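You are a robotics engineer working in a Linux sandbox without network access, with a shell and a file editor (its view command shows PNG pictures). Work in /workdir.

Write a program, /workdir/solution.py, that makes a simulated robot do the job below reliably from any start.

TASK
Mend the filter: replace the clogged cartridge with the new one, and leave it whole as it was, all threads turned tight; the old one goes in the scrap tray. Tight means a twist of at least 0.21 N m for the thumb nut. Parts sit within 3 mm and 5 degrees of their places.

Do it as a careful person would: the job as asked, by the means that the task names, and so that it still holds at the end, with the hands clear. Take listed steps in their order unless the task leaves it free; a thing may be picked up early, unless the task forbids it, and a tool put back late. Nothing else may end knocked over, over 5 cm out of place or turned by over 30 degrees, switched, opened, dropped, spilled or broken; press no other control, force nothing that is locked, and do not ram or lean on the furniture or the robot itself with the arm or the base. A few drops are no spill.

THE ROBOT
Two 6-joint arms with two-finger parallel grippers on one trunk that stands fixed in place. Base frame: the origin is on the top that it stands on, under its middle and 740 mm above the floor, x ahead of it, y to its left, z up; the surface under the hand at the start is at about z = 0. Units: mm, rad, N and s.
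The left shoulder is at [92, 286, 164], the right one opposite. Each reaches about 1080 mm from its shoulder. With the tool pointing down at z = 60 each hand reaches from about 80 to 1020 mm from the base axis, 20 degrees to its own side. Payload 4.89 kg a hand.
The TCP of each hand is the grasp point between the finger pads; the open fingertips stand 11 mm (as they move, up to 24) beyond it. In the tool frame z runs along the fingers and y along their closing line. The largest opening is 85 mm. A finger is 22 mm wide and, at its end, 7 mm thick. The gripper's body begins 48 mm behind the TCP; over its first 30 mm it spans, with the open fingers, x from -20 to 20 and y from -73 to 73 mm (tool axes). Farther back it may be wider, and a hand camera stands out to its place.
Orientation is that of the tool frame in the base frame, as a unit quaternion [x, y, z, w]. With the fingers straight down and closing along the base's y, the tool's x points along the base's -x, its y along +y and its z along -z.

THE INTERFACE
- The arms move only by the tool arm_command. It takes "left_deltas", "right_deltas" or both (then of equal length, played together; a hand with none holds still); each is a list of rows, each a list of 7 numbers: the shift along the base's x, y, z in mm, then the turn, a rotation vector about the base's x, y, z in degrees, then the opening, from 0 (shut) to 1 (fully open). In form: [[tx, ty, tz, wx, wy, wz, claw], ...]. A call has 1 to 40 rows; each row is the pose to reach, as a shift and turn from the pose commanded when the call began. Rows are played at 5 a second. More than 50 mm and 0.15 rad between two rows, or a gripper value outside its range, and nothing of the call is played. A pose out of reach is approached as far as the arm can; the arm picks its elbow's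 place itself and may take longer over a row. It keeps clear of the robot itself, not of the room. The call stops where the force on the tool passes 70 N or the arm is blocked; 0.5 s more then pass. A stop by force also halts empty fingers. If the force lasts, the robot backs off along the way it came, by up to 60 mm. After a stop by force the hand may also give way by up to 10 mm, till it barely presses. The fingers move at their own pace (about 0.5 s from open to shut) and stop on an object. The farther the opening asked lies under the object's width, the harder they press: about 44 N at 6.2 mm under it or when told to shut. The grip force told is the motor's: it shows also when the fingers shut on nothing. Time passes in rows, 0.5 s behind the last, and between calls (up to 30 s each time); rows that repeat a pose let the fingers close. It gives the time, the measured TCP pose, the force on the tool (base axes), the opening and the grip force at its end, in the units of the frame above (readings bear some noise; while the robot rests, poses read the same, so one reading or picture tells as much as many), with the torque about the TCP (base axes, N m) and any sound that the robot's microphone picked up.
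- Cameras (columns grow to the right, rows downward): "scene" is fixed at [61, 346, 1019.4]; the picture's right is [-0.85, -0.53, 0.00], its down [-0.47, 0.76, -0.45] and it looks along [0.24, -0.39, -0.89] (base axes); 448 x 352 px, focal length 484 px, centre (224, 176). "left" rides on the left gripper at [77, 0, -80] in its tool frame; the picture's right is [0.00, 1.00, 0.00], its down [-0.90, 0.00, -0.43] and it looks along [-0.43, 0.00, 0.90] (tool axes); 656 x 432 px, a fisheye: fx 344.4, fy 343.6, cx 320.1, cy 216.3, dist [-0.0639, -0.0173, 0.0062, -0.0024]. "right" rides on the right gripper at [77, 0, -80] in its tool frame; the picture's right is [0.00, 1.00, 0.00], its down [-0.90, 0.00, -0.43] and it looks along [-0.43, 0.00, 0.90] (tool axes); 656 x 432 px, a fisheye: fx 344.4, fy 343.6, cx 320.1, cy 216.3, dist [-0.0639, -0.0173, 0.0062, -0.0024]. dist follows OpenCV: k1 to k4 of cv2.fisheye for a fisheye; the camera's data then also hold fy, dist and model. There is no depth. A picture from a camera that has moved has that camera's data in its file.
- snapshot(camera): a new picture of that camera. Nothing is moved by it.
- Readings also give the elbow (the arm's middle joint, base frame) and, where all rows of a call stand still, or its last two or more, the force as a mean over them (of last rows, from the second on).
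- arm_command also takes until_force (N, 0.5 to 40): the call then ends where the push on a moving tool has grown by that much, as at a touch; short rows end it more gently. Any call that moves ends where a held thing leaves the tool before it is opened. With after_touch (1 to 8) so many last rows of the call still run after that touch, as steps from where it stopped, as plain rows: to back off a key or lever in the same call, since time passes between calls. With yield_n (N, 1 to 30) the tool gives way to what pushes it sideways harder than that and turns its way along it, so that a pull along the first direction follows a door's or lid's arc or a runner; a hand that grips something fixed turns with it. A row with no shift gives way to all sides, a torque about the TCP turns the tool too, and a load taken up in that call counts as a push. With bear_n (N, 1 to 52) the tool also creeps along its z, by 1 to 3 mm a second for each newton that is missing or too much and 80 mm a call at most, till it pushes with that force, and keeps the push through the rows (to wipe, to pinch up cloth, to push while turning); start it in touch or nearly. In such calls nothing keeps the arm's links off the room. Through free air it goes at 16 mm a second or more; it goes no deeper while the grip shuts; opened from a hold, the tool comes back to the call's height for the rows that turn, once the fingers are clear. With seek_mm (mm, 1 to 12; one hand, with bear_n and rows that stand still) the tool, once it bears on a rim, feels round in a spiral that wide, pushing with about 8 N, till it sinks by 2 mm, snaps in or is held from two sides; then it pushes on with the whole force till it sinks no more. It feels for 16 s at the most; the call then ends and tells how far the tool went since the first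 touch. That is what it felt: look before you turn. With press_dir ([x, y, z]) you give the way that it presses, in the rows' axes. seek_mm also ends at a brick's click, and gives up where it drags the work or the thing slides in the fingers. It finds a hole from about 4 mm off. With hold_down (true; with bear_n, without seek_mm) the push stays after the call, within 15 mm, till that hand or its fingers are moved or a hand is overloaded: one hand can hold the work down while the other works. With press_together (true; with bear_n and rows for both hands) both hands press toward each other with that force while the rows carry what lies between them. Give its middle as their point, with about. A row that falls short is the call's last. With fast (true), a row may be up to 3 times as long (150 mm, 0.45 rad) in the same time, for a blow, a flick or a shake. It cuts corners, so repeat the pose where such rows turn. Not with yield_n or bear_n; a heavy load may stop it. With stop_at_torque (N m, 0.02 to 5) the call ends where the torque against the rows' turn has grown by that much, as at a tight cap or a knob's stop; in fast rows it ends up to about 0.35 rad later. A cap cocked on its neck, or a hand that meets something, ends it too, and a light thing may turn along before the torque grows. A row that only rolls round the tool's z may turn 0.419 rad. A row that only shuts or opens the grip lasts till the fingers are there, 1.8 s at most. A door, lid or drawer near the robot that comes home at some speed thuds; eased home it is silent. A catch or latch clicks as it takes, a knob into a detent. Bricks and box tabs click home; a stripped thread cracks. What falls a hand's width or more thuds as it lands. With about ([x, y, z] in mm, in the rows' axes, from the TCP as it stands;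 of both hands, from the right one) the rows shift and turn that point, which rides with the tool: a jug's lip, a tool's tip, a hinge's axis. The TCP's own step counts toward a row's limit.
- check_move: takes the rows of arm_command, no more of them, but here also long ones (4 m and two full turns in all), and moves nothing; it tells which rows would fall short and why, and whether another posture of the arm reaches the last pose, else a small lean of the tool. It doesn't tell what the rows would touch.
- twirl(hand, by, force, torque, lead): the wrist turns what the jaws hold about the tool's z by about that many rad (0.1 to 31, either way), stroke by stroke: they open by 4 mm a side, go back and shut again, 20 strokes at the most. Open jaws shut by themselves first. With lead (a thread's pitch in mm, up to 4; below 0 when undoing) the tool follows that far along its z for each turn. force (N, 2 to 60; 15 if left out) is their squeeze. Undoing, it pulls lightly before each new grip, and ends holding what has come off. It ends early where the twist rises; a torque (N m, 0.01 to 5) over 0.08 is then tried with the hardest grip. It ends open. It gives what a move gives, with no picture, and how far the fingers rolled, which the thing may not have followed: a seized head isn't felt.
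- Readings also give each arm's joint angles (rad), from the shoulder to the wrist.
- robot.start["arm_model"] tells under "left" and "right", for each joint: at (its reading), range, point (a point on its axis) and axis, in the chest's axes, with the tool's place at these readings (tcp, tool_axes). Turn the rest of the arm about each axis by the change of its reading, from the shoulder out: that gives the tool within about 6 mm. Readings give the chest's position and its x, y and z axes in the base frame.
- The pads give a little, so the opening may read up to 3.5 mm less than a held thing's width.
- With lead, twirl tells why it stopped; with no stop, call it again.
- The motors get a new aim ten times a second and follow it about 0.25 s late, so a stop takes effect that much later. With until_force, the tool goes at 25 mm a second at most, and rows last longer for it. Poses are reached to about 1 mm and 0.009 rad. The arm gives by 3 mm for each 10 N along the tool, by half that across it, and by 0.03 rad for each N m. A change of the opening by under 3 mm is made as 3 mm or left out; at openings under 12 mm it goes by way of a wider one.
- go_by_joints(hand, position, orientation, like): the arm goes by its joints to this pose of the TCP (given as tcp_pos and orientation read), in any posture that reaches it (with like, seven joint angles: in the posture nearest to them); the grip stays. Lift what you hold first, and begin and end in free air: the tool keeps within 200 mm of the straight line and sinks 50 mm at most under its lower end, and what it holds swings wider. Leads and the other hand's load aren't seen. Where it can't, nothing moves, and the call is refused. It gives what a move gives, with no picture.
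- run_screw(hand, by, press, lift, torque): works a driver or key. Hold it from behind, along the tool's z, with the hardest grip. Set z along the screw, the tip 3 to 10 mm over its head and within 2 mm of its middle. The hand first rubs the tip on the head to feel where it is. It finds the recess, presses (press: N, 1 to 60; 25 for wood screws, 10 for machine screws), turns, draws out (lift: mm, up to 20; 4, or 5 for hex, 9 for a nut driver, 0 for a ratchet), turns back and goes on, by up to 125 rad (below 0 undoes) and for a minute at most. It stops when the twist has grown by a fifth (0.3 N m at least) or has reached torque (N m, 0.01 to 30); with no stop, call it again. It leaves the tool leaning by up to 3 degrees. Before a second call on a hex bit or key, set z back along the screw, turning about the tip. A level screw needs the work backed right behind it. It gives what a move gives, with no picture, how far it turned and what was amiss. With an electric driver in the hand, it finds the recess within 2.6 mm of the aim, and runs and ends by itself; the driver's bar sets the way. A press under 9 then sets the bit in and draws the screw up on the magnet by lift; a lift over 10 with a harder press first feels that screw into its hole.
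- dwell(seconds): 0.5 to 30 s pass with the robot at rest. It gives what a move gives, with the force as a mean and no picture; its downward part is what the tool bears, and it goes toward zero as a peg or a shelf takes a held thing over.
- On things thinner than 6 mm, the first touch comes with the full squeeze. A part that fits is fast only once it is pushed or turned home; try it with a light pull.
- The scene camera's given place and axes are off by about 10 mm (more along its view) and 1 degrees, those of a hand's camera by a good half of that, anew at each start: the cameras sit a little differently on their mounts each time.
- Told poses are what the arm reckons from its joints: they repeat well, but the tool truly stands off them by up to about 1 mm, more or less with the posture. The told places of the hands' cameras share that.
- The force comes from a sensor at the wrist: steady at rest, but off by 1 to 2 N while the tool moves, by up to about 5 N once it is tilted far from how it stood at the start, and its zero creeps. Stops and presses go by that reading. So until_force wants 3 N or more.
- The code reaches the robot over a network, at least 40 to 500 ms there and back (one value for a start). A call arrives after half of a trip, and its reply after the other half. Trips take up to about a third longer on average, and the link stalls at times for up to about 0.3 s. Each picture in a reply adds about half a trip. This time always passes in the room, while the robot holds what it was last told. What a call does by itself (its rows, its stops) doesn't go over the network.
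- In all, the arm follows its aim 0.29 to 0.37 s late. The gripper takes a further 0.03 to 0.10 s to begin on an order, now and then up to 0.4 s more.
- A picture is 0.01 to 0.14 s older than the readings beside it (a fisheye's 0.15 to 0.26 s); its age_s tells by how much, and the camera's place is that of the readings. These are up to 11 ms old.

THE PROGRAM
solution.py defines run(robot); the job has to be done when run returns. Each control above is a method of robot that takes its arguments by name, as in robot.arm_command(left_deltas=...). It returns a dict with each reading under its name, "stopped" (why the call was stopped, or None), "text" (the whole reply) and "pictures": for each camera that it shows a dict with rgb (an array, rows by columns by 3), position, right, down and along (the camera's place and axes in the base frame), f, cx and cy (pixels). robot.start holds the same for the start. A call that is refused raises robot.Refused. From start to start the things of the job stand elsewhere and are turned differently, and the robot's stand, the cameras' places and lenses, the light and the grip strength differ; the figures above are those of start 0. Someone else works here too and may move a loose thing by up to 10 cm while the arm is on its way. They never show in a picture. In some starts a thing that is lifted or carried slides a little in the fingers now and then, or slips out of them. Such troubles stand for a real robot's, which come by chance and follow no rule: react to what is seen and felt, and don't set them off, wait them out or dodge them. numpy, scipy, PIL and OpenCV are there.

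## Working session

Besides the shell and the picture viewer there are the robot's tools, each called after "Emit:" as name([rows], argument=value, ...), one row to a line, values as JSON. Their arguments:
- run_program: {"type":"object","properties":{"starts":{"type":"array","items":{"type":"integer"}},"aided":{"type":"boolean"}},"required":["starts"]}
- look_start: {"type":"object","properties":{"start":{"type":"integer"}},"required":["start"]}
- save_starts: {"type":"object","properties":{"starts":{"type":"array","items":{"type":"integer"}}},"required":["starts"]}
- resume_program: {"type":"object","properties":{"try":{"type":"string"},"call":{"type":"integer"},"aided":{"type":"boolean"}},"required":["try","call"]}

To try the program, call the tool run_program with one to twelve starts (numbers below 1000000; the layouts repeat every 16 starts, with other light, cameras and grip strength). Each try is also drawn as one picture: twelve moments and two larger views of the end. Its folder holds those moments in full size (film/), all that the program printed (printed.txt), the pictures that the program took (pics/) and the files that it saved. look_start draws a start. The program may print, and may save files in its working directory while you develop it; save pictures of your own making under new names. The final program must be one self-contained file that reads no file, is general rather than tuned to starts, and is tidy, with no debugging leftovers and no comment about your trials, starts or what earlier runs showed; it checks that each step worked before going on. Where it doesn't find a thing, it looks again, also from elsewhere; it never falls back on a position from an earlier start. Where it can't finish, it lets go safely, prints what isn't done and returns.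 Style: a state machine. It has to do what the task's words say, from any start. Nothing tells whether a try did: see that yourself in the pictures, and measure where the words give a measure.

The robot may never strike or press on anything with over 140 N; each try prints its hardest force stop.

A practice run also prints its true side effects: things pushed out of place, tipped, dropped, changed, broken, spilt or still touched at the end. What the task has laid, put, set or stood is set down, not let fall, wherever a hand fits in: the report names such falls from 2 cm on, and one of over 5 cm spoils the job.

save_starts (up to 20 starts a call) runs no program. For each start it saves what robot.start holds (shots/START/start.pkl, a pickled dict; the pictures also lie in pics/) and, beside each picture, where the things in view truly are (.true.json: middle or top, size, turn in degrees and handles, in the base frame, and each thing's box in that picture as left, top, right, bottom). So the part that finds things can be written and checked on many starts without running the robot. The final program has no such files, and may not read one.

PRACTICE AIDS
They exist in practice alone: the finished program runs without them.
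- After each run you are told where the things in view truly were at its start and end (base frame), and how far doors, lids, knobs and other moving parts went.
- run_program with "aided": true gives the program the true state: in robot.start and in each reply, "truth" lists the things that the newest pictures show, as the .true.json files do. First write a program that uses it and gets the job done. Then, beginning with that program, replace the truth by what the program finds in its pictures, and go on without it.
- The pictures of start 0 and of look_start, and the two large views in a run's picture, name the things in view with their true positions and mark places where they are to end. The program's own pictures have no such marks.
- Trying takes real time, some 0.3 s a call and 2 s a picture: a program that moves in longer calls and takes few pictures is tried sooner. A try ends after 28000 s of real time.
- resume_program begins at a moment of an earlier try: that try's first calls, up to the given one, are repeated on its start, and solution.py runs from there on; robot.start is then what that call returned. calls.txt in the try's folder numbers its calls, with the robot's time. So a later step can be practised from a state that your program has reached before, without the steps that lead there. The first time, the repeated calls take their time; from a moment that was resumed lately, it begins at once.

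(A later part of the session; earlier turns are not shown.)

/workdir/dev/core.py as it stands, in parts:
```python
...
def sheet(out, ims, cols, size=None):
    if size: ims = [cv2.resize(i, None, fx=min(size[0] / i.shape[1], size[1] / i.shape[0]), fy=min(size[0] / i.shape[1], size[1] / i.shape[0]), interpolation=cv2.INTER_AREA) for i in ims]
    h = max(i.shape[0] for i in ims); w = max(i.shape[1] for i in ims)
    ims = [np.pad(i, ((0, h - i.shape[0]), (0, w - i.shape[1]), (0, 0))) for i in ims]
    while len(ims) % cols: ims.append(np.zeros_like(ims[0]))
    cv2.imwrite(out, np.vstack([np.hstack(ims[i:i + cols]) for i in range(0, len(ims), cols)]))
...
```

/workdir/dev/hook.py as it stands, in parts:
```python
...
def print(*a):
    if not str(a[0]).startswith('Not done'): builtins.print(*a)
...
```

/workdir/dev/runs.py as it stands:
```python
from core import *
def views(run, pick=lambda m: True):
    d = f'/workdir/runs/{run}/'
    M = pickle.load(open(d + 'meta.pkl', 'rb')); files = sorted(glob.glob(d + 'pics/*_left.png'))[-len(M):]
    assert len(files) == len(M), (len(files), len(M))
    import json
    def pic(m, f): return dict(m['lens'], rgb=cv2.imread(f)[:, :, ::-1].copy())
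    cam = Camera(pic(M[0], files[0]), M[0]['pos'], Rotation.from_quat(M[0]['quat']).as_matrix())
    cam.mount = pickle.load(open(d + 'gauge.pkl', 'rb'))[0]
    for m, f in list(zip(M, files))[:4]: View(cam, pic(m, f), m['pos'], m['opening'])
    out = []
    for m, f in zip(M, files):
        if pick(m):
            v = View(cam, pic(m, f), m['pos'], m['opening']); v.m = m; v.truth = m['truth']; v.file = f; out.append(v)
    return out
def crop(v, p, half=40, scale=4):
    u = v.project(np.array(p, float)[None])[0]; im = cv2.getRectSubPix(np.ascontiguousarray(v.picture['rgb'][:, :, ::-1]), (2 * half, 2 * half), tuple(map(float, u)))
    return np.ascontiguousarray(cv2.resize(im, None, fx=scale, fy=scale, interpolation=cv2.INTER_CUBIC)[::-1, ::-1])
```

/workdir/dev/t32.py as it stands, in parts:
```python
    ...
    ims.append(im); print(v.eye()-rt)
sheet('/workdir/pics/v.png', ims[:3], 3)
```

Emit:
run_program(starts=[152,157,159,146,148,154], aided=true)

```text
start 152: the program ran to its end; ended at 1639 s after 770 calls; force stops 0; side effects: none; picture: runs/043_start152/film.png
truly, at the start (base frame, mm): new cartridge middle [252.0, -48.0, 40.0], turned -117.0 degrees; blue filter bell middle [310.0, 95.0, 98.0], turned -90.0 degrees; yellow yoke middle [310.0, 95.0, 179.0], turned -90.0 degrees; thumb nut middle [310.0, 157.0, 191.0], turned -90.0 degrees; thumb nut middle [310.0, 33.0, 191.0], turned -90.0 degrees; scrap tray top [389.0, -220.0, 4.0], turned -98.0 degrees; filter leaflet middle [561.0, 119.0, 133.0], turned -100.0 degrees; scrap tray middle [389.0, -220.0, 15.0], turned -98.0 degrees; green bottle middle [335.0, -370.0, 64.0], turned -87.0 degrees
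truly, at the end (base frame, mm): blue filter bell middle [311.0, 95.0, 98.0], turned 123.0 degrees; yellow yoke middle [311.0, 95.0, 178.0], turned -90.0 degrees; thumb nut middle [310.0, 157.0, 191.0], turned -149.0 degrees; thumb nut middle [310.0, 33.0, 191.0], turned -139.0 degrees; clogged cartridge middle [387.0, -220.0, 44.0], turned -90.0 degrees; scrap tray top [389.0, -220.0, 4.0], turned -98.0 degrees; red bottle middle [330.0, -460.0, 64.0], turned -84.0 degrees; green bottle middle [335.0, -370.0, 64.0], turned -87.0 degrees; filter leaflet middle [561.0, 119.0, 133.0], turned -100.0 degrees; blue bottle middle [235.0, -460.0, 64.0], turned -94.0 degrees; yellow bottle middle [240.0, -370.0, 64.0], turned -99.0 degrees; bottle leaflet middle [579.0, -705.0, 133.0], turned -90.0 degrees
T left thumb nut TABLE carry SLIP [310. 156. 239.]
INJECT end cap [349. -45. 245.] TRUE [383.0, -74.0] z0.0 tilt 0 yaw 175.0
INJECT screen [276. -97. 348.] TRUE [300.0, -75.0] z0.0 tilt 0 yaw -101.0
INJECT screen [299. -76. 348.] TRUE [414.0, -27.0] z-7.0 tilt 90 yaw -10.0
.. screen drag -> SEARCH
.. screen drag -> SEARCH
.. screen drag -> SEARCH
   right screen 90 -> None
   right screen 90 -> 0
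T left thumb nut SEAT carry SLIP [369. 288. 169.]
.. left thumb nut put_down -> CARRY
   right left thumb nut 180.0 -> 90
   right left thumb nut 90 -> 0
The filter is mended.

start 157: the program ran to its end; ended at 1753 s after 791 calls; force stops 0; side effects: none; picture: runs/043_start157/film.png
truly, at the start (base frame, mm): new cartridge middle [248.0, -81.0, 40.0], turned 156.0 degrees; blue filter bell middle [310.0, 95.0, 98.0], turned -90.0 degrees; yellow yoke middle [310.0, 95.0, 179.0], turned -90.0 degrees; thumb nut middle [310.0, 157.0, 191.0], turned -90.0 degrees; thumb nut middle [310.0, 33.0, 191.0], turned -90.0 degrees; scrap tray top [372.0, -180.0, 4.0], turned -109.0 degrees; filter leaflet middle [587.0, -17.0, 133.0], turned -83.0 degrees
truly, at the end (base frame, mm): 
INJECT new cartridge [255. -58. 292.] TRUE [198.0, -41.0] z-4.0 tilt 90 yaw 103.0
   right new cartridge 90 -> 0
INJECT end cap [478. 245. 245.] TRUE [508.0, 272.0] z0.0 tilt 0 yaw 120.0
INJECT end cap [478. 245. 245.] TRUE [508.0, 272.0] z0.0 tilt 0 yaw 120.0
   right end cap 180 -> 132
   right end cap 132 -> None
   right end cap 132 -> None
   right end cap 132 -> None
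   right end cap 132 -> None
   right end cap 132 -> None
   right end cap 132 -> None
   right end cap 132 -> None
   right end cap 132 -> None
   right end cap 132 -> None
   right end cap 132 -> None
   right end cap 132 -> None
   right end cap 132 -> None
   right end cap 132 -> None
   right end cap 132 -> None
   right end cap 132 -> None
   right end cap 132 -> None
   right end cap 132 -> None
   right end cap 132 -> None
   right end cap 132 -> None
   right end cap 132 -> None
   right end cap 132 -> None
   right end cap 132 -> None
   right end cap 132 -> None
   right end cap 132 -> None
   right end cap 132 -> None
   right end cap 132 -> None
   right end cap 132 -> None
Stopped: no headway with the end cap.

start 159: the program ran to its end; ended at 1842 s after 825 calls; force stops 0; side effects: none; picture: runs/043_start159/film.png
truly, at the start (base frame, mm): new cartridge middle [393.0, -16.0, 40.0], turned -45.0 degrees; blue filter bell middle [310.0, 145.0, 98.0], turned -90.0 degrees; yellow yoke middle [310.0, 145.0, 179.0], turned -90.0 degrees; thumb nut middle [310.0, 207.0, 191.0], turned -90.0 degrees; thumb nut middle [310.0, 83.0, 191.0], turned -90.0 degrees; scrap tray top [244.0, -86.0, 4.0], turned -135.0 degrees; filter leaflet middle [584.0, 240.0, 133.0], turned -80.0 degrees; green bottle middle [335.0, -320.0, 64.0], turned -87.0 degrees; red bottle middle [330.0, -410.0, 64.0], turned -84.0 degrees
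truly, at the end (base frame, mm): blue filter bell middle [310.0, 145.0, 98.0], turned 150.0 degrees; yellow yoke middle [311.0, 145.0, 178.0], turned -90.0 degrees; thumb nut middle [310.0, 207.0, 191.0], turned -126.0 degrees; thumb nut middle [310.0, 83.0, 191.0], turned -129.0 degrees; clogged cartridge middle [228.0, -81.0, 44.0], turned -78.0 degrees; scrap tray top [244.0, -86.0, 4.0], turned -135.0 degrees; red bottle middle [330.0, -410.0, 64.0], turned -84.0 degrees; bottle leaflet middle [579.0, -655.0, 133.0], turned -90.0 degrees; green bottle middle [335.0, -320.0, 64.0], turned -87.0 degrees; blue bottle middle [235.0, -410.0, 64.0], turned -94.0 degrees; filter leaflet middle [584.0, 240.0, 133.0], turned -80.0 degrees; yellow bottle middle [240.0, -320.0, 64.0], turned -99.0 degrees
INJECT new cartridge [394. -16. 292.] TRUE [451.0, 38.0] z0.0 tilt 90 yaw -47.0
   right new cartridge 90 -> None
   right new cartridge 90 -> 0
INJECT end cap [436. -83. 245.] TRUE [408.0, -97.0] z0.0 tilt 180 yaw 74.0
   right end cap 180 -> 132
   right end cap 132 -> 30
INJECT end cap [386.  17. 245.] TRUE [417.0, -3.0] z0.0 tilt 180 yaw 105.0
   right end cap 180 -> 132
   right end cap 132 -> 30
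INJECT screen [ 368. -168.  348.] TRUE [364.0, -169.0] z0.0 tilt 0 yaw -132.0
INJECT screen [ 358. -136.  348.] TRUE [430.0, 92.0] z-6.0 tilt 90 yaw 66.0
   right screen 90 -> None
.. screen grip -> LOCATE
   right screen 90 -> None
.. screen grip -> LOCATE
   right screen 90 -> 0
The filter is mended.

start 146: the program ran to its end; ended at 2140 s after 1078 calls; force stops 0; side effects: none; picture: runs/043_start146/film.png
truly, at the start (base frame, mm): new cartridge middle [169.0, -31.0, 40.0], turned 118.0 degrees; blue filter bell middle [310.0, 95.0, 98.0], turned -90.0 degrees; yellow yoke middle [310.0, 95.0, 179.0], turned -90.0 degrees; thumb nut middle [310.0, 157.0, 191.0], turned -90.0 degrees; thumb nut middle [310.0, 33.0, 191.0], turned -90.0 degrees; scrap tray top [369.0, -100.0, 4.0], turned -108.0 degrees; filter leaflet middle [562.0, 9.0, 133.0], turned -89.0 degrees; scrap tray middle [369.0, -100.0, 15.0], turned -108.0 degrees; green bottle middle [335.0, -370.0, 64.0], turned -87.0 degrees
truly, at the end (base frame, mm): steel screen middle [311.0, 95.0, 86.0], turned -160.0 degrees; blue filter bell middle [390.0, 363.0, 39.0], turned 0.0 degrees; yellow yoke middle [560.0, 360.0, 6.0], turned -30.0 degrees; thumb nut middle [160.0, 107.0, 7.0], turned -164.0 degrees; thumb nut middle [224.0, -136.0, 7.0], turned -113.0 degrees; clogged cartridge middle [368.0, -103.0, 44.0], turned -90.0 degrees; scrap tray top [372.0, -103.0, 4.0], turned -107.0 degrees; red bottle middle [330.0, -460.0, 64.0], turned -84.0 degrees; green bottle middle [335.0, -370.0, 64.0], turned -87.0 degrees; filter leaflet middle [563.0, 9.0, 133.0], turned -89.0 degrees; blue bottle middle [235.0, -460.0, 64.0], turned -94.0 degrees; yellow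 bottle middle [240.0, -370.0, 64.0], turned -99.0 degrees; bottle leaflet middle [579.0, -705.0, 133.0], turned -90.0 degrees
INJECT new cartridge [169. -31. 292.] TRUE [183.0, -71.0] z0.0 tilt 0 yaw 77.0
.. new cartridge grip -> LOCATE
INJECT end cap [437. 239. 245.] TRUE [439.0, 244.0] z0.0 tilt 0 yaw 128.0
INJECT end cap [417. 219. 245.] TRUE [416.0, 218.0] z0.0 tilt 0 yaw 128.0
.. screen grip -> LOCATE
INJECT screen [405. 407. 348.] TRUE [407.0, 276.0] z-12.0 tilt 90 yaw -180.0
.. screen grip -> LOCATE
   right screen 90 -> None
   right screen 90 -> 0
INJECT screen [358. 257. 348.] TRUE [416.0, 109.0] z-8.0 tilt 90 yaw 5.0
T screen SEAT search the screen is nowhere to be seen [ 370. -130.  380.]
.. screen drag -> SEARCH
   right screen 90 -> 0
INJECT bell [269. -22. 367.] TRUE [125.0, 32.0] z-11.0 tilt 90 yaw -122.0
.. bell grip -> LOCATE
   right bell 90 -> None
   right bell 90 -> None
   right bell 90 -> None
   right bell 90 -> None
   right bell 90 -> None
   right bell 90 -> None
   right bell 90 -> None
   right bell 90 -> None
   right bell 90 -> None
   right bell 90 -> None
   right bell 90 -> None
   right bell 90 -> None
   right bell 90 -> None
   right bell 90 -> None
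   right bell 90 -> None
   right bell 90 -> None
   right bell 90 -> None
   right bell 90 -> None
   right bell 90 -> None
   right bell 90 -> None
   right bell 90 -> None
   right bell 90 -> None
   right bell 90 -> None
   right bell 90 -> None
   right bell 90 -> None
   right bell 90 -> None
   right bell 90 -> None
   right bell 90 -> None
   right bell 90 -> None
Stopped: no headway with the bell.

start 148: the program ran to its end; ended at 1260 s after 700 calls; force stops 0; side effects: none; picture: runs/043_start148/film.png
truly, at the start (base frame, mm): new cartridge middle [240.0, -146.0, 40.0], turned 129.0 degrees; blue filter bell middle [310.0, 95.0, 98.0], turned -90.0 degrees; yellow yoke middle [310.0, 95.0, 179.0], turned -90.0 degrees; thumb nut middle [310.0, 157.0, 191.0], turned -90.0 degrees; thumb nut middle [310.0, 33.0, 191.0], turned -90.0 degrees; scrap tray top [418.0, -125.0, 4.0], turned -100.0 degrees; filter leaflet middle [594.0, 199.0, 133.0], turned -100.0 degrees; scrap tray middle [418.0, -125.0, 15.0], turned -100.0 degrees; green bottle middle [335.0, -370.0, 64.0], turned -87.0 degrees
truly, at the end (base frame, mm): new cartridge middle [240.0, -146.0, 40.0], turned 129.0 degrees; blue filter bell middle [310.0, 95.0, 98.0], turned -90.0 degrees; yellow yoke middle [267.0, 76.0, 168.0], turned -45.0 degrees; thumb nut middle [371.0, 311.0, 7.0], turned -106.0 degrees; thumb nut middle [311.0, -252.0, 7.0], turned -117.0 degrees; scrap tray top [418.0, -125.0, 4.0], turned -100.0 degrees; red bottle middle [330.0, -460.0, 64.0], turned -84.0 degrees; green bottle middle [335.0, -370.0, 64.0], turned -87.0 degrees; blue bottle middle [235.0, -460.0, 64.0], turned -94.0 degrees; yellow bottle middle [240.0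, -370.0, 64.0], turned -99.0 degrees; bottle leaflet middle [579.0, -705.0, 133.0], turned -90.0 degrees; filter leaflet middle [594.0, 199.0, 133.0], turned -100.0 degrees
T yoke TABLE carry SLIP [310.  95. 239.]
T yoke TABLE carry SLIP [307.  94. 238.]
T yoke TABLE carry SLIP [305.  93. 251.]
T yoke TABLE locate the hand met something on its way to the yoke [211. 137. 105.]
.. left thumb nut make_room -> LOCATE
T yoke TABLE locate the hand met something on its way to the yoke [211. 136. 106.]
T yoke TABLE search the yoke is nowhere to be seen [282.  60. 270.]
.. right thumb nut make_room -> LOCATE
T yoke TABLE search the yoke is nowhere to be seen [168. 183.  95.]
T yoke TABLE search the yoke is nowhere to be seen [282.  60. 270.]
.. yoke grip -> LOCATE
T yoke TABLE search the yoke is nowhere to be seen [ 371. -132.  379.]
T yoke TABLE search the yoke is nowhere to be seen [168. 182.  95.]
T yoke TABLE search the yoke is nowhere to be seen [282.  60. 270.]
T yoke TABLE search the yoke is nowhere to be seen [ 371. -132.  379.]
T yoke TABLE search the yoke is nowhere to be seen [168. 183.  94.]
Stopped: the yoke is nowhere to be seen.

start 154: the program ran to its end; ended at 1479 s after 719 calls; force stops 0; side effects: none; picture: runs/043_start154/film.png
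truly, at the start (base frame, mm): new cartridge middle [266.0, -73.0, 40.0], turned 44.0 degrees; blue filter bell middle [310.0, 95.0, 98.0], turned -90.0 degrees; yellow yoke middle [310.0, 95.0, 179.0], turned -90.0 degrees; thumb nut middle [310.0, 157.0, 191.0], turned -90.0 degrees; thumb nut middle [310.0, 33.0, 191.0], turned -90.0 degrees; scrap tray top [397.0, -223.0, 4.0], turned -62.0 degrees; filter leaflet middle [593.0, 0.0, 133.0], turned -89.0 degrees; scrap tray middle [397.0, -223.0, 15.0], turned -62.0 degrees; green bottle middle [335.0, -370.0, 64.0], turned -87.0 degrees
truly, at the end (base frame, mm): blue filter bell middle [309.0, 94.0, 98.0], turned 151.0 degrees; yellow yoke middle [311.0, 95.0, 179.0], turned -90.0 degrees; thumb nut middle [310.0, 157.0, 191.0], turned -124.0 degrees; thumb nut middle [310.0, 33.0, 191.0], turned -99.0 degrees; clogged cartridge middle [397.0, -225.0, 44.0], turned -90.0 degrees; scrap tray top [398.0, -225.0, 4.0], turned -63.0 degrees; red bottle middle [330.0, -460.0, 64.0], turned -84.0 degrees; green bottle middle [335.0, -370.0, 64.0], turned -87.0 degrees; blue bottle middle [235.0, -460.0, 64.0], turned -94.0 degrees; yellow bottle middle [240.0, -370.0, 64.0], turned -99.0 degrees; filter leaflet middle [593.0, 0.0, 133.0], turned -89.0 degrees; bottle leaflet middle [579.0, -705.0, 133.0], turned -90.0 degrees
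INJECT end cap [390. 184. 245.] TRUE [373.0, 284.0] z-14.0 tilt 129 yaw 32.0
.. screen make_room -> LOCATE
   right end cap 132 -> 45
INJECT end cap [383. 314. 245.] TRUE [434.0, 317.0] z0.0 tilt 0 yaw 82.0
INJECT screen [296. -59. 348.] TRUE [426.0, -96.0] z-12.0 tilt 90 yaw 120.0
.. screen drag -> SEARCH
   right screen 90 -> None
.. screen grip -> LOCATE
   right screen 90 -> 0
INJECT screen [383. 288. 348.] TRUE [347.0, 234.0] z-12.0 tilt 90 yaw -128.0
   right screen 90 -> 0
The filter is mended.
```

```bash
cd /workdir; awk '/^LOCATE yoke/{f=1} f' runs/043_start148/log.txt | head -52 | cut -c1-250 | sed 's/the commanded pose.*one//; s/the commanded pose.*got//'
```

```text
LOCATE yoke/TABLE t=262.2 call=95 aim=[180.   -4.  238.4] yaw=-45 pitch=0 place=[310.4  94.9 173. ] tip=0.0 turn=0
   fit#98 yoke [310.5  94.8 173. ] h 0 d=[ 0.1 -0.1  0. ] lean 0.0 q 0.82 tint 0.97 TRUE [310.0, 95.0] z173.0 tilt 0 yaw -90.0
   fit#98 yoke [310.6  94.8 173.4] h 0 d=[0.  0.  0.4] lean 0.9 q 0.86 tint 0.97 TRUE [310.0, 95.0] z173.0 tilt 0 yaw -90.0
GRIP yoke/TABLE t=264.9 call=98 aim=[310.4  94.9 268. ] yaw=-90 pitch=0 place=[310.5  94.8 173. ] tip=0.0 turn=0
   fit#101 yoke [310.3  94.8 173. ] h 0 d=[-0.2 -0.   0. ] lean 0.0 q 0.76 tint 0.93 TRUE [310.0, 95.0] z173.0 tilt 0 yaw -90.0
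CARRY yoke/TABLE t=271.6 call=102 aim=[310.5  94.8 198. ] yaw=-90 pitch=0 place=[310.5  94.8 173. ] tip=0.0 turn=0
   call 103 t 273.4 tcp [310.0, 95.0, 238.9] open 0.0 F [-0.3, -0.4, 0.0] Mz 0.0 stopped in row 5 (left hand): the held thing left the tool;  TRUE [308.0, 94.0] z171.0 tilt 14 yaw -88.0
   TROUBLE stopped in row 5 (left hand): the held thing left the tool; 
RECOVER yoke/TABLE t=273.4 call=103 aim=[310.   95.  238.9] yaw=-90 pitch=0 place=[310.5  94.8 173. ] tip=0.0 turn=0
SEARCH yoke/TABLE t=273.4 call=103 aim=[310.   95.  238.9] yaw=-90 pitch=0 place=[310.5  94.8 173. ] tip=0.0 turn=0
   spot#106 yoke True [373.6   1.6   0. ] tip 0.0 turn -2 TRUE [308.0, 94.0] z171.0 tilt 14 yaw -88.0
LOCATE yoke/TABLE t=276.4 call=106 aim=[310.  95. 320.] yaw=-33 pitch=0 place=[373.6   1.6   0. ] tip=0.0 turn=-2
   fit#110 yoke [373.6   2.    0. ] h 176 d=[-0.   0.4  0. ] lean 0.0 q 0.11 tint 0.01 TRUE [308.0, 94.0] z171.0 tilt 14 yaw -88.0
   fit#110 yoke [373.5   2.1  -0.3] h 176 d=[-0.1  0.1 -0.3] lean 0.2 q 0.11 tint 0.01 TRUE [308.0, 94.0] z171.0 tilt 14 yaw -88.0
SEARCH yoke/TABLE t=289.9 call=110 aim=[373.5  -0.5  96.5] yaw=88 pitch=10 place=[373.6   1.6   0. ] tip=0.0 turn=-182
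   spot#114 yoke True [307.   94.4 173. ] tip 0.0 turn -178 TRUE [308.0, 94.0] z171.0 tilt 14 yaw -88.0
LOCATE yoke/TABLE t=295.2 call=114 aim=[310.  95. 320.] yaw=87 pitch=0 place=[307.   94.4 173. ] tip=0.0 turn=-178
   fit#117 yoke [306.4  94.3 173. ] h -177 d=[-0.6 -0.1  0. ] lean 0.0 q 0.48 tint 0.75 TRUE [308.0, 94.0] z171.0 tilt 14 yaw -88.0
   fit#117 yoke [306.6  94.4 176.3] h -177 d=[0.3 0.1 3.3] lean 0.8 q 0.53 tint 0.75 TRUE [308.0, 94.0] z171.0 tilt 14 yaw -88.0
GRIP yoke/TABLE t=298.8 call=117 aim=[307.   94.4 268. ] yaw=92 pitch=0 place=[306.6  94.4 176.3] tip=0.0 turn=-177
   fit#120 yoke [306.7  94.4 176.3] h -177 d=[ 0. -0.  0.] lean 0.0 q 0.34 tint 0.73 TRUE [308.0, 94.0] z171.0 tilt 14 yaw -88.0
CARRY yoke/TABLE t=305.3 call=121 aim=[306.6  94.4 201.3] yaw=93 pitch=0 place=[306.6  94.4 176.3] tip=0.0 turn=-177
   call 122 t 307.1 tcp [307.0, 94.0, 238.5] open 0.0 F [-0.5, -0.2, 1.1] Mz 0.0 stopped in row 5 (left hand): the held thing left the tool;  TRUE [303.0, 94.0] z171.0 tilt 14 yaw -83.0
   TROUBLE stopped in row 5 (left hand): the held thing left the tool; 
RECOVER yoke/TABLE t=307.1 call=122 aim=[307.   94.  238.5] yaw=93 pitch=0 place=[306.6  94.4 176.3] tip=0.0 turn=-177
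SEARCH yoke/TABLE t=307.1 call=122 aim=[307.   94.  238.5] yaw=93 pitch=0 place=[306.6  94.4 176.3] tip=0.0 turn=-177
   spot#125 yoke True [306.5  93.8 173. ] tip 0.0 turn -175 TRUE [303.0, 94.0] z171.0 tilt 14 yaw -83.0
LOCATE yoke/TABLE t=312.6 call=125 aim=[307.  94. 320.] yaw=-34 pitch=0 place=[306.5  93.8 173. ] tip=0.0 turn=-175
   fit#128 yoke [304.2  94.  173. ] h -174 d=[-2.3  0.2  0. ] lean 0.0 q 0.50 tint 0.71 TRUE [303.0, 94.0] z171.0 tilt 14 yaw -83.0
   fit#128 yoke [304.1  94.  174.5] h -174 d=[-0.1 -0.   1.5] lean 0.3 q 0.52 tint 0.70 TRUE [303.0, 94.0] z171.0 tilt 14 yaw -83.0
GRIP yoke/TABLE t=319.2 call=128 aim=[306.5  93.8 268. ] yaw=95 pitch=0 place=[304.2  94.  173. ] tip=0.0 turn=-174
   fit#131 yoke [304.2  93.9 173. ] h -174 d=[ 0.  -0.1  0. ] lean 0.0 q 0.36 tint 0.70 TRUE [303.0, 94.0] z171.0 tilt 14 yaw -83.0
CARRY yoke/TABLE t=325.9 call=132 aim=[304.2  94.  198. ] yaw=96 pitch=0 place=[304.2  94.  173. ] tip=0.0 turn=-174
   call 135 t 329.1 tcp [304.9, 93.3, 251.3] open 0.0 F [-0.4, -0.5, 0.6] Mz 0.02 stopped in row 3 (left hand): the held thing left the tool;  TRUE [273.0, 82.0] z149.0 tilt 11 yaw -53.0
   TROUBLE stopped in row 3 (left hand): the held thing left the tool; 
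RECOVER yoke/TABLE t=329.1 call=135 aim=[304.9  93.3 251.3] yaw=96 pitch=0 place=[304.2  94.  173. ] tip=0.0 turn=-174
SEARCH yoke/TABLE t=329.1 call=135 aim=[304.9  93.3 251.3] yaw=96 pitch=0 place=[304.2  94.  173. ] tip=0.0 turn=-174
   spot#138 yoke True [339.4  -5.2   0. ] tip 0.0 turn -136 TRUE [267.0, 76.0] z147.0 tilt 12 yaw -46.0
LOCATE yoke/TABLE t=334.1 call=138 aim=[304.9  93.3 320. ] yaw=-34 pitch=0 place=[339.4  -5.2   0. ] tip=0.0 turn=-136
   fit#142 yoke [338.8  -4.2   0. ] h 43 d=[-0.5  1.   0. ] lean 0.0 q 0.05 tint 0.01 TRUE [267.0, 76.0] z147.0 tilt 12 yaw -46.0
   fit#142 yoke [339.   -3.9   0. ] h 43 d=[0.2 0.3 0. ] lean 0.1 q 0.06 tint 0.01 TRUE [267.0, 76.0] z147.0 tilt 12 yaw -46.0
SEARCH yoke/TABLE t=345.1 call=142 aim=[344.2 -10.3  96.9] yaw=-46 pitch=-35 place=[339.4  -5.2   0. ] tip=0.0 turn=-316
   spot#146 yoke True [210.3 137.8   0. ] tip 0.0 turn -315 TRUE [267.0, 76.0] z147.0 tilt 12 yaw -46.0
LOCATE yoke/TABLE t=353.6 call=146 aim=[304.9  93.3 320. ] yaw=86 pitch=0 place=[210.3 137.8   0. ] tip=0.0 turn=-315
   call 149 t 366.5 tcp [210.9, 136.7, 105.2] open 46.5 F [-1.8, 1.0, 4.0] Mz 0.03 stopped in row 19 (left hand): the force on the tool changed by as much as was asked;  TRUE 
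   TROUBLE the hand met something on its way to the yoke
RECOVER yoke/TABLE t=366.5 call=149 aim=[210.3 137.8 105.2] yaw=-45 pitch=0 place=[210.3 137.8   0. ] tip=0.0 turn=-315
LOCATE yoke/TABLE t=370.4 call=151 aim=[210.3 137.8 237.7] yaw=-45 pitch=0 place=[210.3 137.8   0. ] tip=0.0 turn=-315
MAKE_ROOM yoke/TABLE t=370.4 call=151 aim=[210.3 137.8 237.7] yaw=-45 pitch=0 place=[210.3 137.8   0. ] tip=0.0 turn=-315
LOCATE left thumb nut/TABLE t=370.4 call=151 aim=[210.3 137.8 237.7] yaw=-45 pitch=0 place=[144.6  99.3   0. ] tip=0.0 turn=-30
   fit#155 nut [144.3  99.2   0. ] h -30 d=[-0.3 -0.1  0. ] lean 0.0 q 0.47 tint 0.94 TRUE [144.0, 99.0] z0.0 tilt 0 yaw -106.0
   fit#155 nut [144.3  99.2   0.2] h -30 d=[-0.1  0.   0.2] lean 0.5 q 0.48 tint 0.94 TRUE [144.0, 99.0] z0.0 tilt 0 yaw -106.0
```

```bash
cd /workdir; for s in 157 146; do n=$(wc -l < runs/043_start$s/log.txt); sed -n "$((n-48)),$((n-12))p" runs/043_start$s/log.txt | cut -c1-230 | sed 's/the commanded pose.*one//; s/the commanded pose.*got//'; echo ======; done
```

```text
   fit#737 132 [262.8 -67.4   0.5] h 150 d=[-0.9  0.5  0.2] lean 1.3 q 0.25 tint 0.79 TRUE [508.0, 272.0] z0.0 tilt 0 yaw 120.0
   fit#737 132 [263.9 -68.    0.3] h 150 d=[ 0.2 -0.2 -0. ] lean 0.0 q 0.36 tint 0.85 TRUE [508.0, 272.0] z0.0 tilt 0 yaw 120.0
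LOCATE end cap/SEAT t=1647.6 call=738 aim=[264.7 -68.4  29.4] yaw=-30 pitch=-5 place=[264. -68.   0.] tip=132 turn=150
   fit#741 132 [264.3 -67.9   0. ] h 150 d=[0.3 0.1 0. ] lean 0.0 q 0.46 tint 0.91 TRUE [508.0, 272.0] z0.0 tilt 0 yaw 120.0
   fit#741 132 [264.  -67.7   0.8] h 150 d=[-0.3  0.2  0.8] lean 1.5 q 0.52 tint 0.92 TRUE [508.0, 272.0] z0.0 tilt 0 yaw 120.0
GRIP end cap/SEAT t=1650.2 call=741 aim=[264.7 -68.4  98.9] yaw=-30 pitch=-5 place=[264.3 -67.9   0. ] tip=132 turn=150
   fit#744 132 [264.4 -68.1   0. ] h 150 d=[ 0.1 -0.2  0. ] lean 0.0 q 0.34 tint 0.81 TRUE [508.0, 272.0] z0.0 tilt 0 yaw 120.0
CARRY end cap/SEAT t=1658.8 call=745 aim=[265.  -68.3  29.1] yaw=-30 pitch=-5 place=[264.3 -67.9   0. ] tip=132 turn=150
   fit#750 132 [263.5 -68.2 211.7] h 150 d=[ 0.1 -0.2 -0.3] lean 3.1 q 0.50 tint 0.90 TRUE [508.0, 272.0] z0.0 tilt 0 yaw 120.0
   fit#750 132 [263.6 -68.2 211.1] h 150 d=[ 0.2 -0.1 -0.9] lean 0.0 q 0.45 tint 0.78 TRUE [508.0, 272.0] z0.0 tilt 0 yaw 120.0
   bare 1.00
   landing (array([264., -68.,   0.]), np.float64(150.0)) regrip False -> PUT_DOWN
PUT_DOWN end cap/SEAT t=1665.0 call=750 aim=[264.7 -68.4 241.4] yaw=-30 pitch=-5 place=[264.3 -67.9   0. ] tip=132 turn=150
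   call 752 t 1676.9 tcp [264.7, -68.7, 29.6] open 46.4 F [0.2, 0.1, 3.1] Mz 0.02 stopped in row 29 (left hand): the force on the tool changed by as much as was asked; the commanded pose now lies on the row's line, as far along as
   fit#753 132 [264.1 -68.5  -0.3] h 150 d=[ 0.2 -0.2 -0.8] lean 3.3 q 0.42 tint 0.89 TRUE [508.0, 272.0] z0.0 tilt 0 yaw 120.0
   fit#753 132 [264.3 -68.6  -1.1] h 150 d=[ 0.3 -0.3 -1.6] lean 0.0 q 0.37 tint 0.84 TRUE [508.0, 272.0] z0.0 tilt 0 yaw 120.0
LOCATE end cap/SEAT t=1679.7 call=754 aim=[264.7 -68.4  29.6] yaw=-30 pitch=-5 place=[264. -68.   0.] tip=132 turn=150
   fit#757 132 [264.1 -68.    0. ] h 150 d=[0.1 0.  0. ] lean 0.0 q 0.48 tint 0.93 TRUE [508.0, 272.0] z0.0 tilt 0 yaw 120.0
   fit#757 132 [263.9 -67.8   0.2] h 150 d=[-0.2  0.2  0.2] lean 3.2 q 0.70 tint 0.93 TRUE [508.0, 272.0] z0.0 tilt 0 yaw 120.0
GRIP end cap/SEAT t=1682.4 call=757 aim=[264.7 -68.4  98.9] yaw=-30 pitch=-5 place=[264.1 -68.    0. ] tip=132 turn=150
   fit#760 132 [264.  -68.1   0. ] h 150 d=[-0.1 -0.1  0. ] lean 0.0 q 0.34 tint 0.85 TRUE [508.0, 272.0] z0.0 tilt 0 yaw 120.0
CARRY end cap/SEAT t=1691.6 call=761 aim=[264.8 -68.4  29.1] yaw=-30 pitch=-5 place=[264.1 -68.    0. ] tip=132 turn=150
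   fit#766 132 [263.9 -68.4 213. ] h 150 d=[ 0.1 -0.1  0.4] lean 2.2 q 0.44 tint 0.91 TRUE [508.0, 272.0] z0.0 tilt 0 yaw 120.0
   fit#766 132 [263.8 -68.2 213.1] h 150 d=[-0.1  0.1  0.4] lean 0.0 q 0.47 tint 0.82 TRUE [508.0, 272.0] z0.0 tilt 0 yaw 120.0
   bare 1.00
   landing (array([264., -68.,   0.]), np.float64(150.0)) regrip False -> PUT_DOWN
PUT_DOWN end cap/SEAT t=1698.0 call=766 aim=[264.7 -68.4 241.4] yaw=-30 pitch=-5 place=[264.1 -68.    0. ] tip=132 turn=150
   call 768 t 1709.8 tcp [264.8, -68.7, 29.4] open 46.4 F [0.5, 0.0, 3.0] Mz 0.02 stopped in row 29 (left hand): the force on the tool changed by as much as was asked; the commanded pose now lies on the row's line, as far along as
   fit#769 132 [264.2 -68.4   0.3] h 150 d=[ 0.1 -0.1 -0. ] lean 2.4 q 0.35 tint 0.89 TRUE [508.0, 272.0] z0.0 tilt 0 yaw 120.0
   fit#769 132 [264.2 -68.4  -0.1] h 150 d=[ 0.1 -0.1 -0.4] lean 0.0 q 0.37 tint 0.85 TRUE [508.0, 272.0] z0.0 tilt 0 yaw 120.0
LOCATE end cap/SEAT t=1712.4 call=770 aim=[264.7 -68.4  29.4] yaw=-30 pitch=-5 place=[264. -68.   0.] tip=132 turn=150
   fit#773 132 [264.5 -68.1   0. ] h 150 d=[ 0.5 -0.1  0. ] lean 0.0 q 0.46 tint 0.92 TRUE [508.0, 272.0] z0.0 tilt 0 yaw 120.0
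   fit#773 132 [264.3 -68.    0.1] h 150 d=[-0.2  0.1  0.1] lean 3.2 q 0.68 tint 0.92 TRUE [508.0, 272.0] z0.0 tilt 0 yaw 120.0
GRIP end cap/SEAT t=1715.0 call=773 aim=[264.7 -68.4  98.9] yaw=-30 pitch=-5 place=[264.5 -68.1   0. ] tip=132 turn=150
   fit#776 132 [264.4 -68.3   0. ] h 150 d=[-0.1 -0.2  0. ] lean 0.0 q 0.35 tint 0.84 TRUE [508.0, 272.0] z0.0 tilt 0 yaw 120.0
CARRY end cap/SEAT t=1723.9 call=777 aim=[265.2 -68.5  29.1] yaw=-30 pitch=-5 place=[264.5 -68.1   0. ] tip=132 turn=150
   fit#782 132 [263.9 -68.2 213.1] h 150 d=[ 0.2 -0.2  0.5] lean 2.5 q 0.49 tint 0.91 TRUE [508.0, 272.0] z0.0 tilt 0 yaw 120.0
======
   fit#1024 90 [385.4 329.3 229.8] h -90 d=[ 0.1  1.7 -2.3] lean 0.8 q 0.31 tint 0.11 TRUE [385.0, 362.0] z218.0 tilt 90 yaw 0.0
   fit#1024 90 [385.3 328.  232.4] h -90 d=[0.  0.4 0.2] lean 0.0 q 0.32 tint 0.10 TRUE [385.0, 362.0] z218.0 tilt 90 yaw 0.0
   bare 1.00
   landing (array([384., 328.,   0.]), np.float64(-90.0)) regrip False -> PUT_DOWN
PUT_DOWN bell/SEAT t=2032.3 call=1024 aim=[384.  327.6 272.9] yaw=90 pitch=10 place=[388.5 328.4   0. ] tip=90 turn=-90
   call 1026 t 2044.2 tcp [385.8, 327.2, 40.6] open 77.3 F [2.3, -0.4, 2.7] Mz 0.06 stopped in row 31 (left hand): the force on the tool changed by as much as was asked; the commanded pose now lies on the row's line, as far along 
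   fit#1027 90 [385.8 327.2   1. ] h -90 d=[-0.  -0.3  1.2] lean 1.1 q 0.51 tint 0.10 TRUE [386.0, 362.0] z-14.0 tilt 90 yaw 0.0
   fit#1027 90 [385.8 328.3   0.7] h -90 d=[0.  0.7 1. ] lean 0.0 q 0.42 tint 0.10 TRUE [386.0, 362.0] z-14.0 tilt 90 yaw 0.0
LOCATE bell/SEAT t=2046.2 call=1028 aim=[384.  327.6  40.6] yaw=90 pitch=10 place=[384. 328.   0.] tip=90 turn=-90
   fit#1031 90 [385.6 328.6   0. ] h -90 d=[1.6 0.6 0. ] lean 0.0 q 0.56 tint 0.68 TRUE [386.0, 362.0] z-14.0 tilt 90 yaw 0.0
   fit#1031 90 [385.6 328.1   0.8] h -90 d=[-0.  -0.4  0.8] lean 0.1 q 0.61 tint 0.69 TRUE [386.0, 362.0] z-14.0 tilt 90 yaw 0.0
GRIP bell/SEAT t=2048.4 call=1031 aim=[384.  327.6 110.5] yaw=90 pitch=10 place=[385.6 328.6   0. ] tip=90 turn=-90
   fit#1034 90 [386.1 328.8   0. ] h -90 d=[0.4 0.2 0. ] lean 0.0 q 0.37 tint 0.11 TRUE [386.0, 362.0] z-14.0 tilt 90 yaw 0.0
CARRY bell/SEAT t=2055.8 call=1035 aim=[385.6 328.2  40.9] yaw=90 pitch=10 place=[385.6 328.6   0. ] tip=90 turn=-90
   fit#1040 90 [385.5 326.5 232.9] h -90 d=[ 0.1 -0.5  0.6] lean 1.2 q 0.50 tint 0.11 TRUE [385.0, 362.0] z218.0 tilt 90 yaw 0.0
   fit#1040 90 [385.3 328.  232.6] h -90 d=[-0.1  1.   0.2] lean 0.0 q 0.42 tint 0.11 TRUE [385.0, 362.0] z218.0 tilt 90 yaw 0.0
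   bare 1.00
   landing (array([384., 328.,   0.]), np.float64(-90.0)) regrip False -> PUT_DOWN
PUT_DOWN bell/SEAT t=2062.1 call=1040 aim=[384.  327.6 272.9] yaw=90 pitch=10 place=[385.6 328.6   0. ] tip=90 turn=-90
   call 1042 t 2073.9 tcp [385.4, 327.4, 41.4] open 77.3 F [2.3, -0.4, -0.7] Mz 0.04 stopped in row 31 (left hand): the force on the tool changed by as much as was asked; the commanded pose now lies on the row's line, as far along
   fit#1043 90 [385.4 327.6   0.7] h -90 d=[-0.  -0.2  0.2] lean 1.3 q 0.50 tint 0.11 TRUE [385.0, 363.0] z-14.0 tilt 90 yaw 0.0
   fit#1043 90 [385.4 328.9   0.5] h -90 d=[ 0.   1.1 -0. ] lean 0.0 q 0.43 tint 0.10 TRUE [385.0, 363.0] z-14.0 tilt 90 yaw 0.0
LOCATE bell/SEAT t=2075.9 call=1044 aim=[384.  327.6  41.4] yaw=90 pitch=10 place=[384. 328.   0.] tip=90 turn=-90
   fit#1047 90 [383.2 329.1   0. ] h -90 d=[-0.8  1.1  0. ] lean 0.0 q 0.46 tint 0.69 TRUE [383.0, 363.0] z-12.0 tilt 90 yaw 0.0
   fit#1047 90 [383.1 328.6   1.4] h -90 d=[-0.2 -0.5  1.4] lean 0.0 q 0.61 tint 0.69 TRUE [383.0, 363.0] z-12.0 tilt 90 yaw 0.0
GRIP bell/SEAT t=2078.3 call=1047 aim=[384.  327.6 111.1] yaw=90 pitch=10 place=[383.2 329.1   0. ] tip=90 turn=-90
   fit#1050 90 [383.8 329.4   0. ] h -90 d=[0.6 0.3 0. ] lean 0.0 q 0.31 tint 0.10 TRUE [383.0, 363.0] z-12.0 tilt 90 yaw 0.0
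CARRY bell/SEAT t=2085.6 call=1051 aim=[383.2 328.7  40.9] yaw=90 pitch=10 place=[383.2 329.1   0. ] tip=90 turn=-90
   fit#1056 90 [385.3 327.6 233.3] h -90 d=[-0.1 -0.1  1.1] lean 0.3 q 0.44 tint 0.09 TRUE [385.0, 362.0] z220.0 tilt 90 yaw 0.0
   fit#1056 90 [385.5 329.1 230.8] h -90 d=[ 0.1  1.4 -1.4] lean 0.0 q 0.18 tint 0.10 TRUE [385.0, 362.0] z220.0 tilt 90 yaw 0.0
   bare 1.00
   landing (array([384., 328.,   0.]), np.float64(-90.0)) regrip False -> PUT_DOWN
PUT_DOWN bell/SEAT t=2091.9 call=1056 aim=[384.  327.6 272.9] yaw=90 pitch=10 place=[383.2 329.1   0. ] tip=90 turn=-90
   call 1058 t 2103.8 tcp [385.6, 327.4, 40.8] open 77.7 F [2.2, -0.5, -0.2] Mz 0.04 stopped in row 31 (left hand): the force on the tool changed by as much as was asked; the commanded pose now lies on the row's line, as far along
   fit#1059 90 [385.5 327.    1.3] h -90 d=[-0.1 -0.7  1.4] lean 1.3 q 0.51 tint 0.10 TRUE [385.0, 363.0] z-12.0 tilt 90 yaw 0.0
   fit#1059 90 [385.6 328.4   1.1] h -90 d=[-0.   0.6  1.2] lean 0.0 q 0.42 tint 0.10 TRUE [385.0, 363.0] z-12.0 tilt 90 yaw 0.0
LOCATE bell/SEAT t=2105.8 call=1060 aim=[384.  327.6  40.8] yaw=90 pitch=10 place=[384. 328.   0.] tip=90 turn=-90
======
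```

```bash
cd /workdir; f(){ cut -c1-200 | sed 's/the commanded pose.*one//; s/the commanded pose.*got//; s/TRUE.*//'; }; n=$(grep -n "end cap.*tip=132" runs/043_start157/log.txt | head -1 | cut -d: -f1); sed -n "$((n-3)),$((n+26))p" runs/043_start157/log.txt | f; echo =====; n=$(grep -n "bell.*tip=90" runs/043_start146/log.txt | head -1 | cut -d: -f1); sed -n "$((n)),$((n+40))p" runs/043_start146/log.txt | f | grep -v check:
```

```text
   fit#307 132 [267.5 -72.  216.6] h 150 d=[-0.2  0.2  4.2] lean 0.0 q 0.68 tint 0.93 
   bare 0.97
   landing (array([268., -72.,   0.]), np.float64(150.0)) regrip True -> PUT_DOWN
PUT_DOWN end cap/SEAT t=760.6 call=307 aim=[271.2 -73.8 241.5] yaw=-30 pitch=-18 place=[462.6 215.4   0. ] tip=132 turn=-210
   call 309 t 772.5 tcp [270.4, -73.5, 29.2] open 47.5 F [0.6, -0.9, 1.8] Mz 0.0 stopped in row 29 (left hand): the force on the tool changed by as much as was asked; the commanded pose now lies on th
   fit#310 132 [266.8 -71.4   3.3] h 150 d=[-1.4  0.9 -0.4] lean 1.1 q 0.62 tint 0.86 
   fit#310 132 [267.9 -72.    0.9] h 150 d=[-0.4  0.3 -2.8] lean 0.0 q 0.49 tint 0.86 
LOCATE end cap/SEAT t=775.0 call=311 aim=[270.1 -73.2  29.2] yaw=-30 pitch=-18 place=[268. -72.   0.] tip=132 turn=150
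   fit#316 132 [269.5 -73.    0. ] h 151 d=[ 1.5 -1.   0. ] lean 0.0 q 0.12 tint 0.51 
   fit#316 132 [269.5 -73.   -0.1] h 151 d=[-0.   0.  -0.1] lean 0.0 q 0.12 tint 0.50 
SEARCH end cap/SEAT t=788.8 call=316 aim=[263.8 -69.6  97.8] yaw=-30 pitch=30 place=[268. -72.   0.] tip=132 turn=150
   spot#320 end cap True [260.6 -79.9   0. ] tip 132 turn 127 
   spot#323 end cap True [260.8 -79.6   0. ] tip 132 turn 127 
LOCATE end cap/SEAT t=799.1 call=323 aim=[260.6 -79.9 300. ] yaw=-53 pitch=0 place=[260.8 -79.6   0. ] tip=132 turn=127
   fit#327 132 [260.1 -80.    0. ] h 127 d=[-0.7 -0.3  0. ] lean 0.0 q 0.31 tint 0.76 
   fit#327 132 [260.3 -80.2  -0.5] h 126 d=[ 0.2 -0.2 -0.5] lean 0.3 q 0.32 tint 0.76 
SEARCH end cap/SEAT t=810.6 call=327 aim=[257.8 -75.8  97.8] yaw=-53 pitch=30 place=[260.8 -79.6   0. ] tip=132 turn=127
   spot#331 end cap True [260.4 -79.3   0. ] tip 132 turn 126 
   spot#334 end cap False [260.4 -79.3   0. ] tip 132 turn 126 
   spot#337 end cap True [260.1 -79.3   0. ] tip 132 turn 128 
   spot#340 end cap True [259.8 -79.4   0. ] tip 132 turn 128 
LOCATE end cap/SEAT t=836.3 call=340 aim=[260.1 -79.3 300. ] yaw=-173 pitch=0 place=[259.8 -79.4   0. ] tip=132 turn=128
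   fit#344 132 [260.9 -80.3   0. ] h 127 d=[ 1.1 -0.9  0. ] lean 0.0 q 0.45 tint 0.84 
   fit#344 132 [260.6 -80.1   0.3] h 126 d=[-0.3  0.2  0.3] lean 3.2 q 0.67 tint 0.85 
GRIP end cap/SEAT t=849.8 call=344 aim=[260.3 -80.1  99.1] yaw=-52 pitch=-5 place=[260.9 -80.3   0. ] tip=132 turn=127
   fit#347 132 [260.8 -80.1   0. ] h 127 d=[-0.1  0.2  0. ] lean 0.0 q 0.34 tint 0.85 
CARRY end cap/SEAT t=858.5 call=348 aim=[261.4 -81.   29.1] yaw=-53 pitch=-5 place=[260.9 -80.3   0. ] tip=132 turn=127
   fit#353 132 [264.4 -68.  212.5] h 150 d=[ 0.2 -0.1 -0.7] lean 2.3 q 0.38 tint 0.88 
   fit#353 132 [264.2 -67.8 212.7] h 150 d=[-0.1  0.1 -0.5] lean 0.0 q 0.43 tint 0.78 
   bare 1.00
=====
LOCATE bell/SEAT t=1209.9 call=590 aim=[ 97.3  48.7 300. ] yaw=-49 pitch=0 place=[97.  48.9  0. ] tip=90 turn=148
   fit#594 90 [95.4 49.8  0. ] h 148 d=[-1.6  0.9  0. ] lean 0.0 q 0.41 tint 0.82 
   fit#594 90 [95.4 50.   1.1] h 148 d=[0.  0.2 1.1] lean 0.1 q 0.58 tint 0.82 
GRIP bell/SEAT t=1220.9 call=594 aim=[133.6  25.7 110.8] yaw=-32 pitch=20 place=[95.4 49.8  0. ] tip=90 turn=148
   fit#597 90 [96.1 50.2  0. ] h 148 d=[0.7 0.4 0. ] lean 0.0 q 0.20 tint 0.38 
LOCATE bell/SEAT t=1226.2 call=597 aim=[132.1  26.9  40.8] yaw=-32 pitch=20 place=[95.4 49.8  0. ] tip=90 turn=148
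   fit#602 90 [95.8 49.9  0. ] h 148 d=[0.4 0.2 0. ] lean 0.0 q 0.48 tint 0.82 
   fit#602 90 [95.9 50.1  1.2] h 148 d=[0.1 0.2 1.2] lean 0.1 q 0.62 tint 0.82 
GRIP bell/SEAT t=1238.2 call=602 aim=[114.2  38.1 110.9] yaw=-32 pitch=-5 place=[95.8 49.9  0. ] tip=90 turn=148
   fit#605 90 [96.2 50.1  0. ] h 148 d=[0.4 0.2 0. ] lean 0.0 q 0.33 tint 0.35 
CARRY bell/SEAT t=1245.5 call=606 aim=[114.6  38.2  40.9] yaw=-32 pitch=-5 place=[95.8 49.9  0. ] tip=90 turn=148
   fit#611 90 [385.9 326.5 217.8] h -90 d=[ 0.  -0.8  0.2] lean 0.5 q 0.42 tint 0.41 
   fit#611 90 [385.9 326.2 217.8] h -90 d=[-0.  -1.1  0.2] lean 0.0 q 0.39 tint 0.40 
   bare 0.96
   landing (array([384., 328.,   0.]), np.float64(-90.0)) regrip False -> PUT_DOWN
PUT_DOWN bell/SEAT t=1254.5 call=611 aim=[384.  350.2 258.3] yaw=90 pitch=-5 place=[95.8 49.9  0. ] tip=90 turn=148
   call 613 t 1265.7 tcp [385.5, 349.3, 41.0] open 77.7 F [0.7, -0.9, -0.4] Mz -0.01 stopped in row 29 (left hand): the force on the tool changed by as much as was asked; the commanded pose now lies o
   fit#614 90 [385.5 326.1   0.3] h -90 d=[ 0.  -1.   0.2] lean 0.3 q 0.39 tint 0.41 
   fit#614 90 [385.5 325.9   0.3] h -90 d=[-0.  -1.2  0.2] lean 0.0 q 0.37 tint 0.41 
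LOCATE bell/SEAT t=1268.1 call=615 aim=[384.  350.2  41. ] yaw=90 pitch=-5 place=[384. 328.   0.] tip=90 turn=-90
   fit#620 90 [387.2 328.6   0. ] h -93 d=[3.2 0.6 0. ] lean 0.0 q 0.20 tint 0.82 
   fit#620 90 [387.9 327.5  -0.1] h -92 d=[ 0.8 -1.  -0.1] lean 0.3 q 0.23 tint 0.81 
SEARCH bell/SEAT t=1279.8 call=620 aim=[384.  326.9 110.6] yaw=90 pitch=30 place=[384. 328.   0.] tip=90 turn=-90
   spot#624 bell True [390.9 323.1   0. ] tip 90 turn -91 
   spot#627 bell True [391.2 326.2   0. ] tip 90 turn -91 
LOCATE bell/SEAT t=1291.0 call=627 aim=[390.9 323.1 300. ] yaw=7 pitch=0 place=[391.2 326.2   0. ] tip=90 turn=-91
   fit#631 90 [390.9 326.1   0. ] h -91 d=[-0.3 -0.1  0. ] lean 0.0 q 0.56 tint 0.68 
   fit#631 90 [390.7 325.7   0.8] h -91 d=[-0.1 -0.4  0.8] lean 0.0 q 0.60 tint 0.68 
GRIP bell/SEAT t=1302.9 call=631 aim=[391.1 325.8 110.9] yaw=89 pitch=10 place=[390.9 326.1   0. ] tip=90 turn=-91
   fit#634 90 [391. 326.   0.] h -91 d=[ 0.2 -0.1  0. ] lean 0.0 q 0.38 tint 0.10 
CARRY bell/SEAT t=1310.2 call=635 aim=[390.9 325.7  40.9] yaw=89 pitch=10 place=[390.9 326.1   0. ] tip=90 turn=-91
   fit#640 90 [385.7 326.7 233.1] h -90 d=[ 0.1 -1.1  0.8] lean 1.3 q 0.50 tint 0.11 
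   fit#640 90 [385.5 328.4 232.6] h -90 d=[-0.1  0.6  0.3] lean 0.0 q 0.42 tint 0.10 
   bare 1.00
   landing (array([384., 328.,   0.]), np.float64(-90.0)) regrip False -> PUT_DOWN
PUT_DOWN bell/SEAT t=1316.6 call=640 aim=[384.  327.6 272.9] yaw=90 pitch=10 place=[390.9 326.1   0. ] tip=90 turn=-91
   call 642 t 1328.4 tcp [385.7, 327.4, 41.2] open 77.3 F [1.7, -1.0, 2.0] Mz 0.08 stopped in row 31 (left hand): the force on the tool changed by as much as was asked; the commanded pose now lies on 
   fit#643 90 [385.7 327.1   0.9] h -90 d=[-0.  -0.7  0.6] lean 1.2 q 0.52 tint 0.11 
   fit#643 90 [385.7 328.3   0.6] h -90 d=[-0.   0.5  0.3] lean 0.0 q 0.44 tint 0.10 
LOCATE bell/SEAT t=1330.4 call=644 aim=[384.  327.6  41.2] yaw=90 pitch=10 place=[384. 328.   0.] tip=90 turn=-90
   fit#647 90 [384.3 328.5   0. ] h -90 d=[0.3 0.5 0. ] lean 0.0 q 0.47 tint 0.69 
```

```bash
cd /workdir/dev; cat > t33.py <<'E'
from runs import *
V = views('043_start148', lambda m: m['call'] in (98,106,114,117,120,125,128,138))
ims=[]
for v in V:
    im=crop(v,[308,94,185],half=130,scale=1.3); cv2.putText(im,str(v.m['call']),(4,16),0,.6,(255,255,255),2); ims.append(im)
    print(v.m['call'], [{k:t[k] for k in t if k not in ('box','name')} for t in v.truth if 'yoke' in t['name']])
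sheet('/workdir/pics/v.png', ims, 4)
E
python3 t33.py | cut -c1-260
```

```text
98 [{'centre': [310.0, 95.0, 179.0], 'size': [152.0, 24.0, 12.0], 'yaw': -90.0, 'tilt': 0, 'foot_top_z': [173.0, 185.0]}]
106 [{'centre': [308.0, 94.0, 192.0], 'size': [152.0, 24.0, 12.0], 'yaw': -88.0, 'tilt': 14, 'foot_top_z': [171.0, 214.0]}]
114 [{'centre': [308.0, 94.0, 192.0], 'size': [152.0, 24.0, 12.0], 'yaw': -88.0, 'tilt': 14, 'foot_top_z': [171.0, 214.0]}]
117 [{'centre': [308.0, 94.0, 192.0], 'size': [152.0, 24.0, 12.0], 'yaw': -88.0, 'tilt': 14, 'foot_top_z': [171.0, 214.0]}]
120 [{'centre': [308.0, 94.0, 192.0], 'size': [152.0, 24.0, 12.0], 'yaw': -88.0, 'tilt': 14, 'foot_top_z': [171.0, 214.0]}]
125 [{'centre': [303.0, 94.0, 192.0], 'size': [152.0, 24.0, 12.0], 'yaw': -83.0, 'tilt': 14, 'foot_top_z': [171.0, 213.0]}]
128 [{'centre': [303.0, 94.0, 192.0], 'size': [152.0, 24.0, 12.0], 'yaw': -83.0, 'tilt': 14, 'foot_top_z': [171.0, 213.0]}]
138 [{'centre': [267.0, 76.0, 169.0], 'size': [152.0, 24.0, 12.0], 'yaw': -46.0, 'tilt': 12, 'foot_top_z': [147.0, 190.0]}]
```

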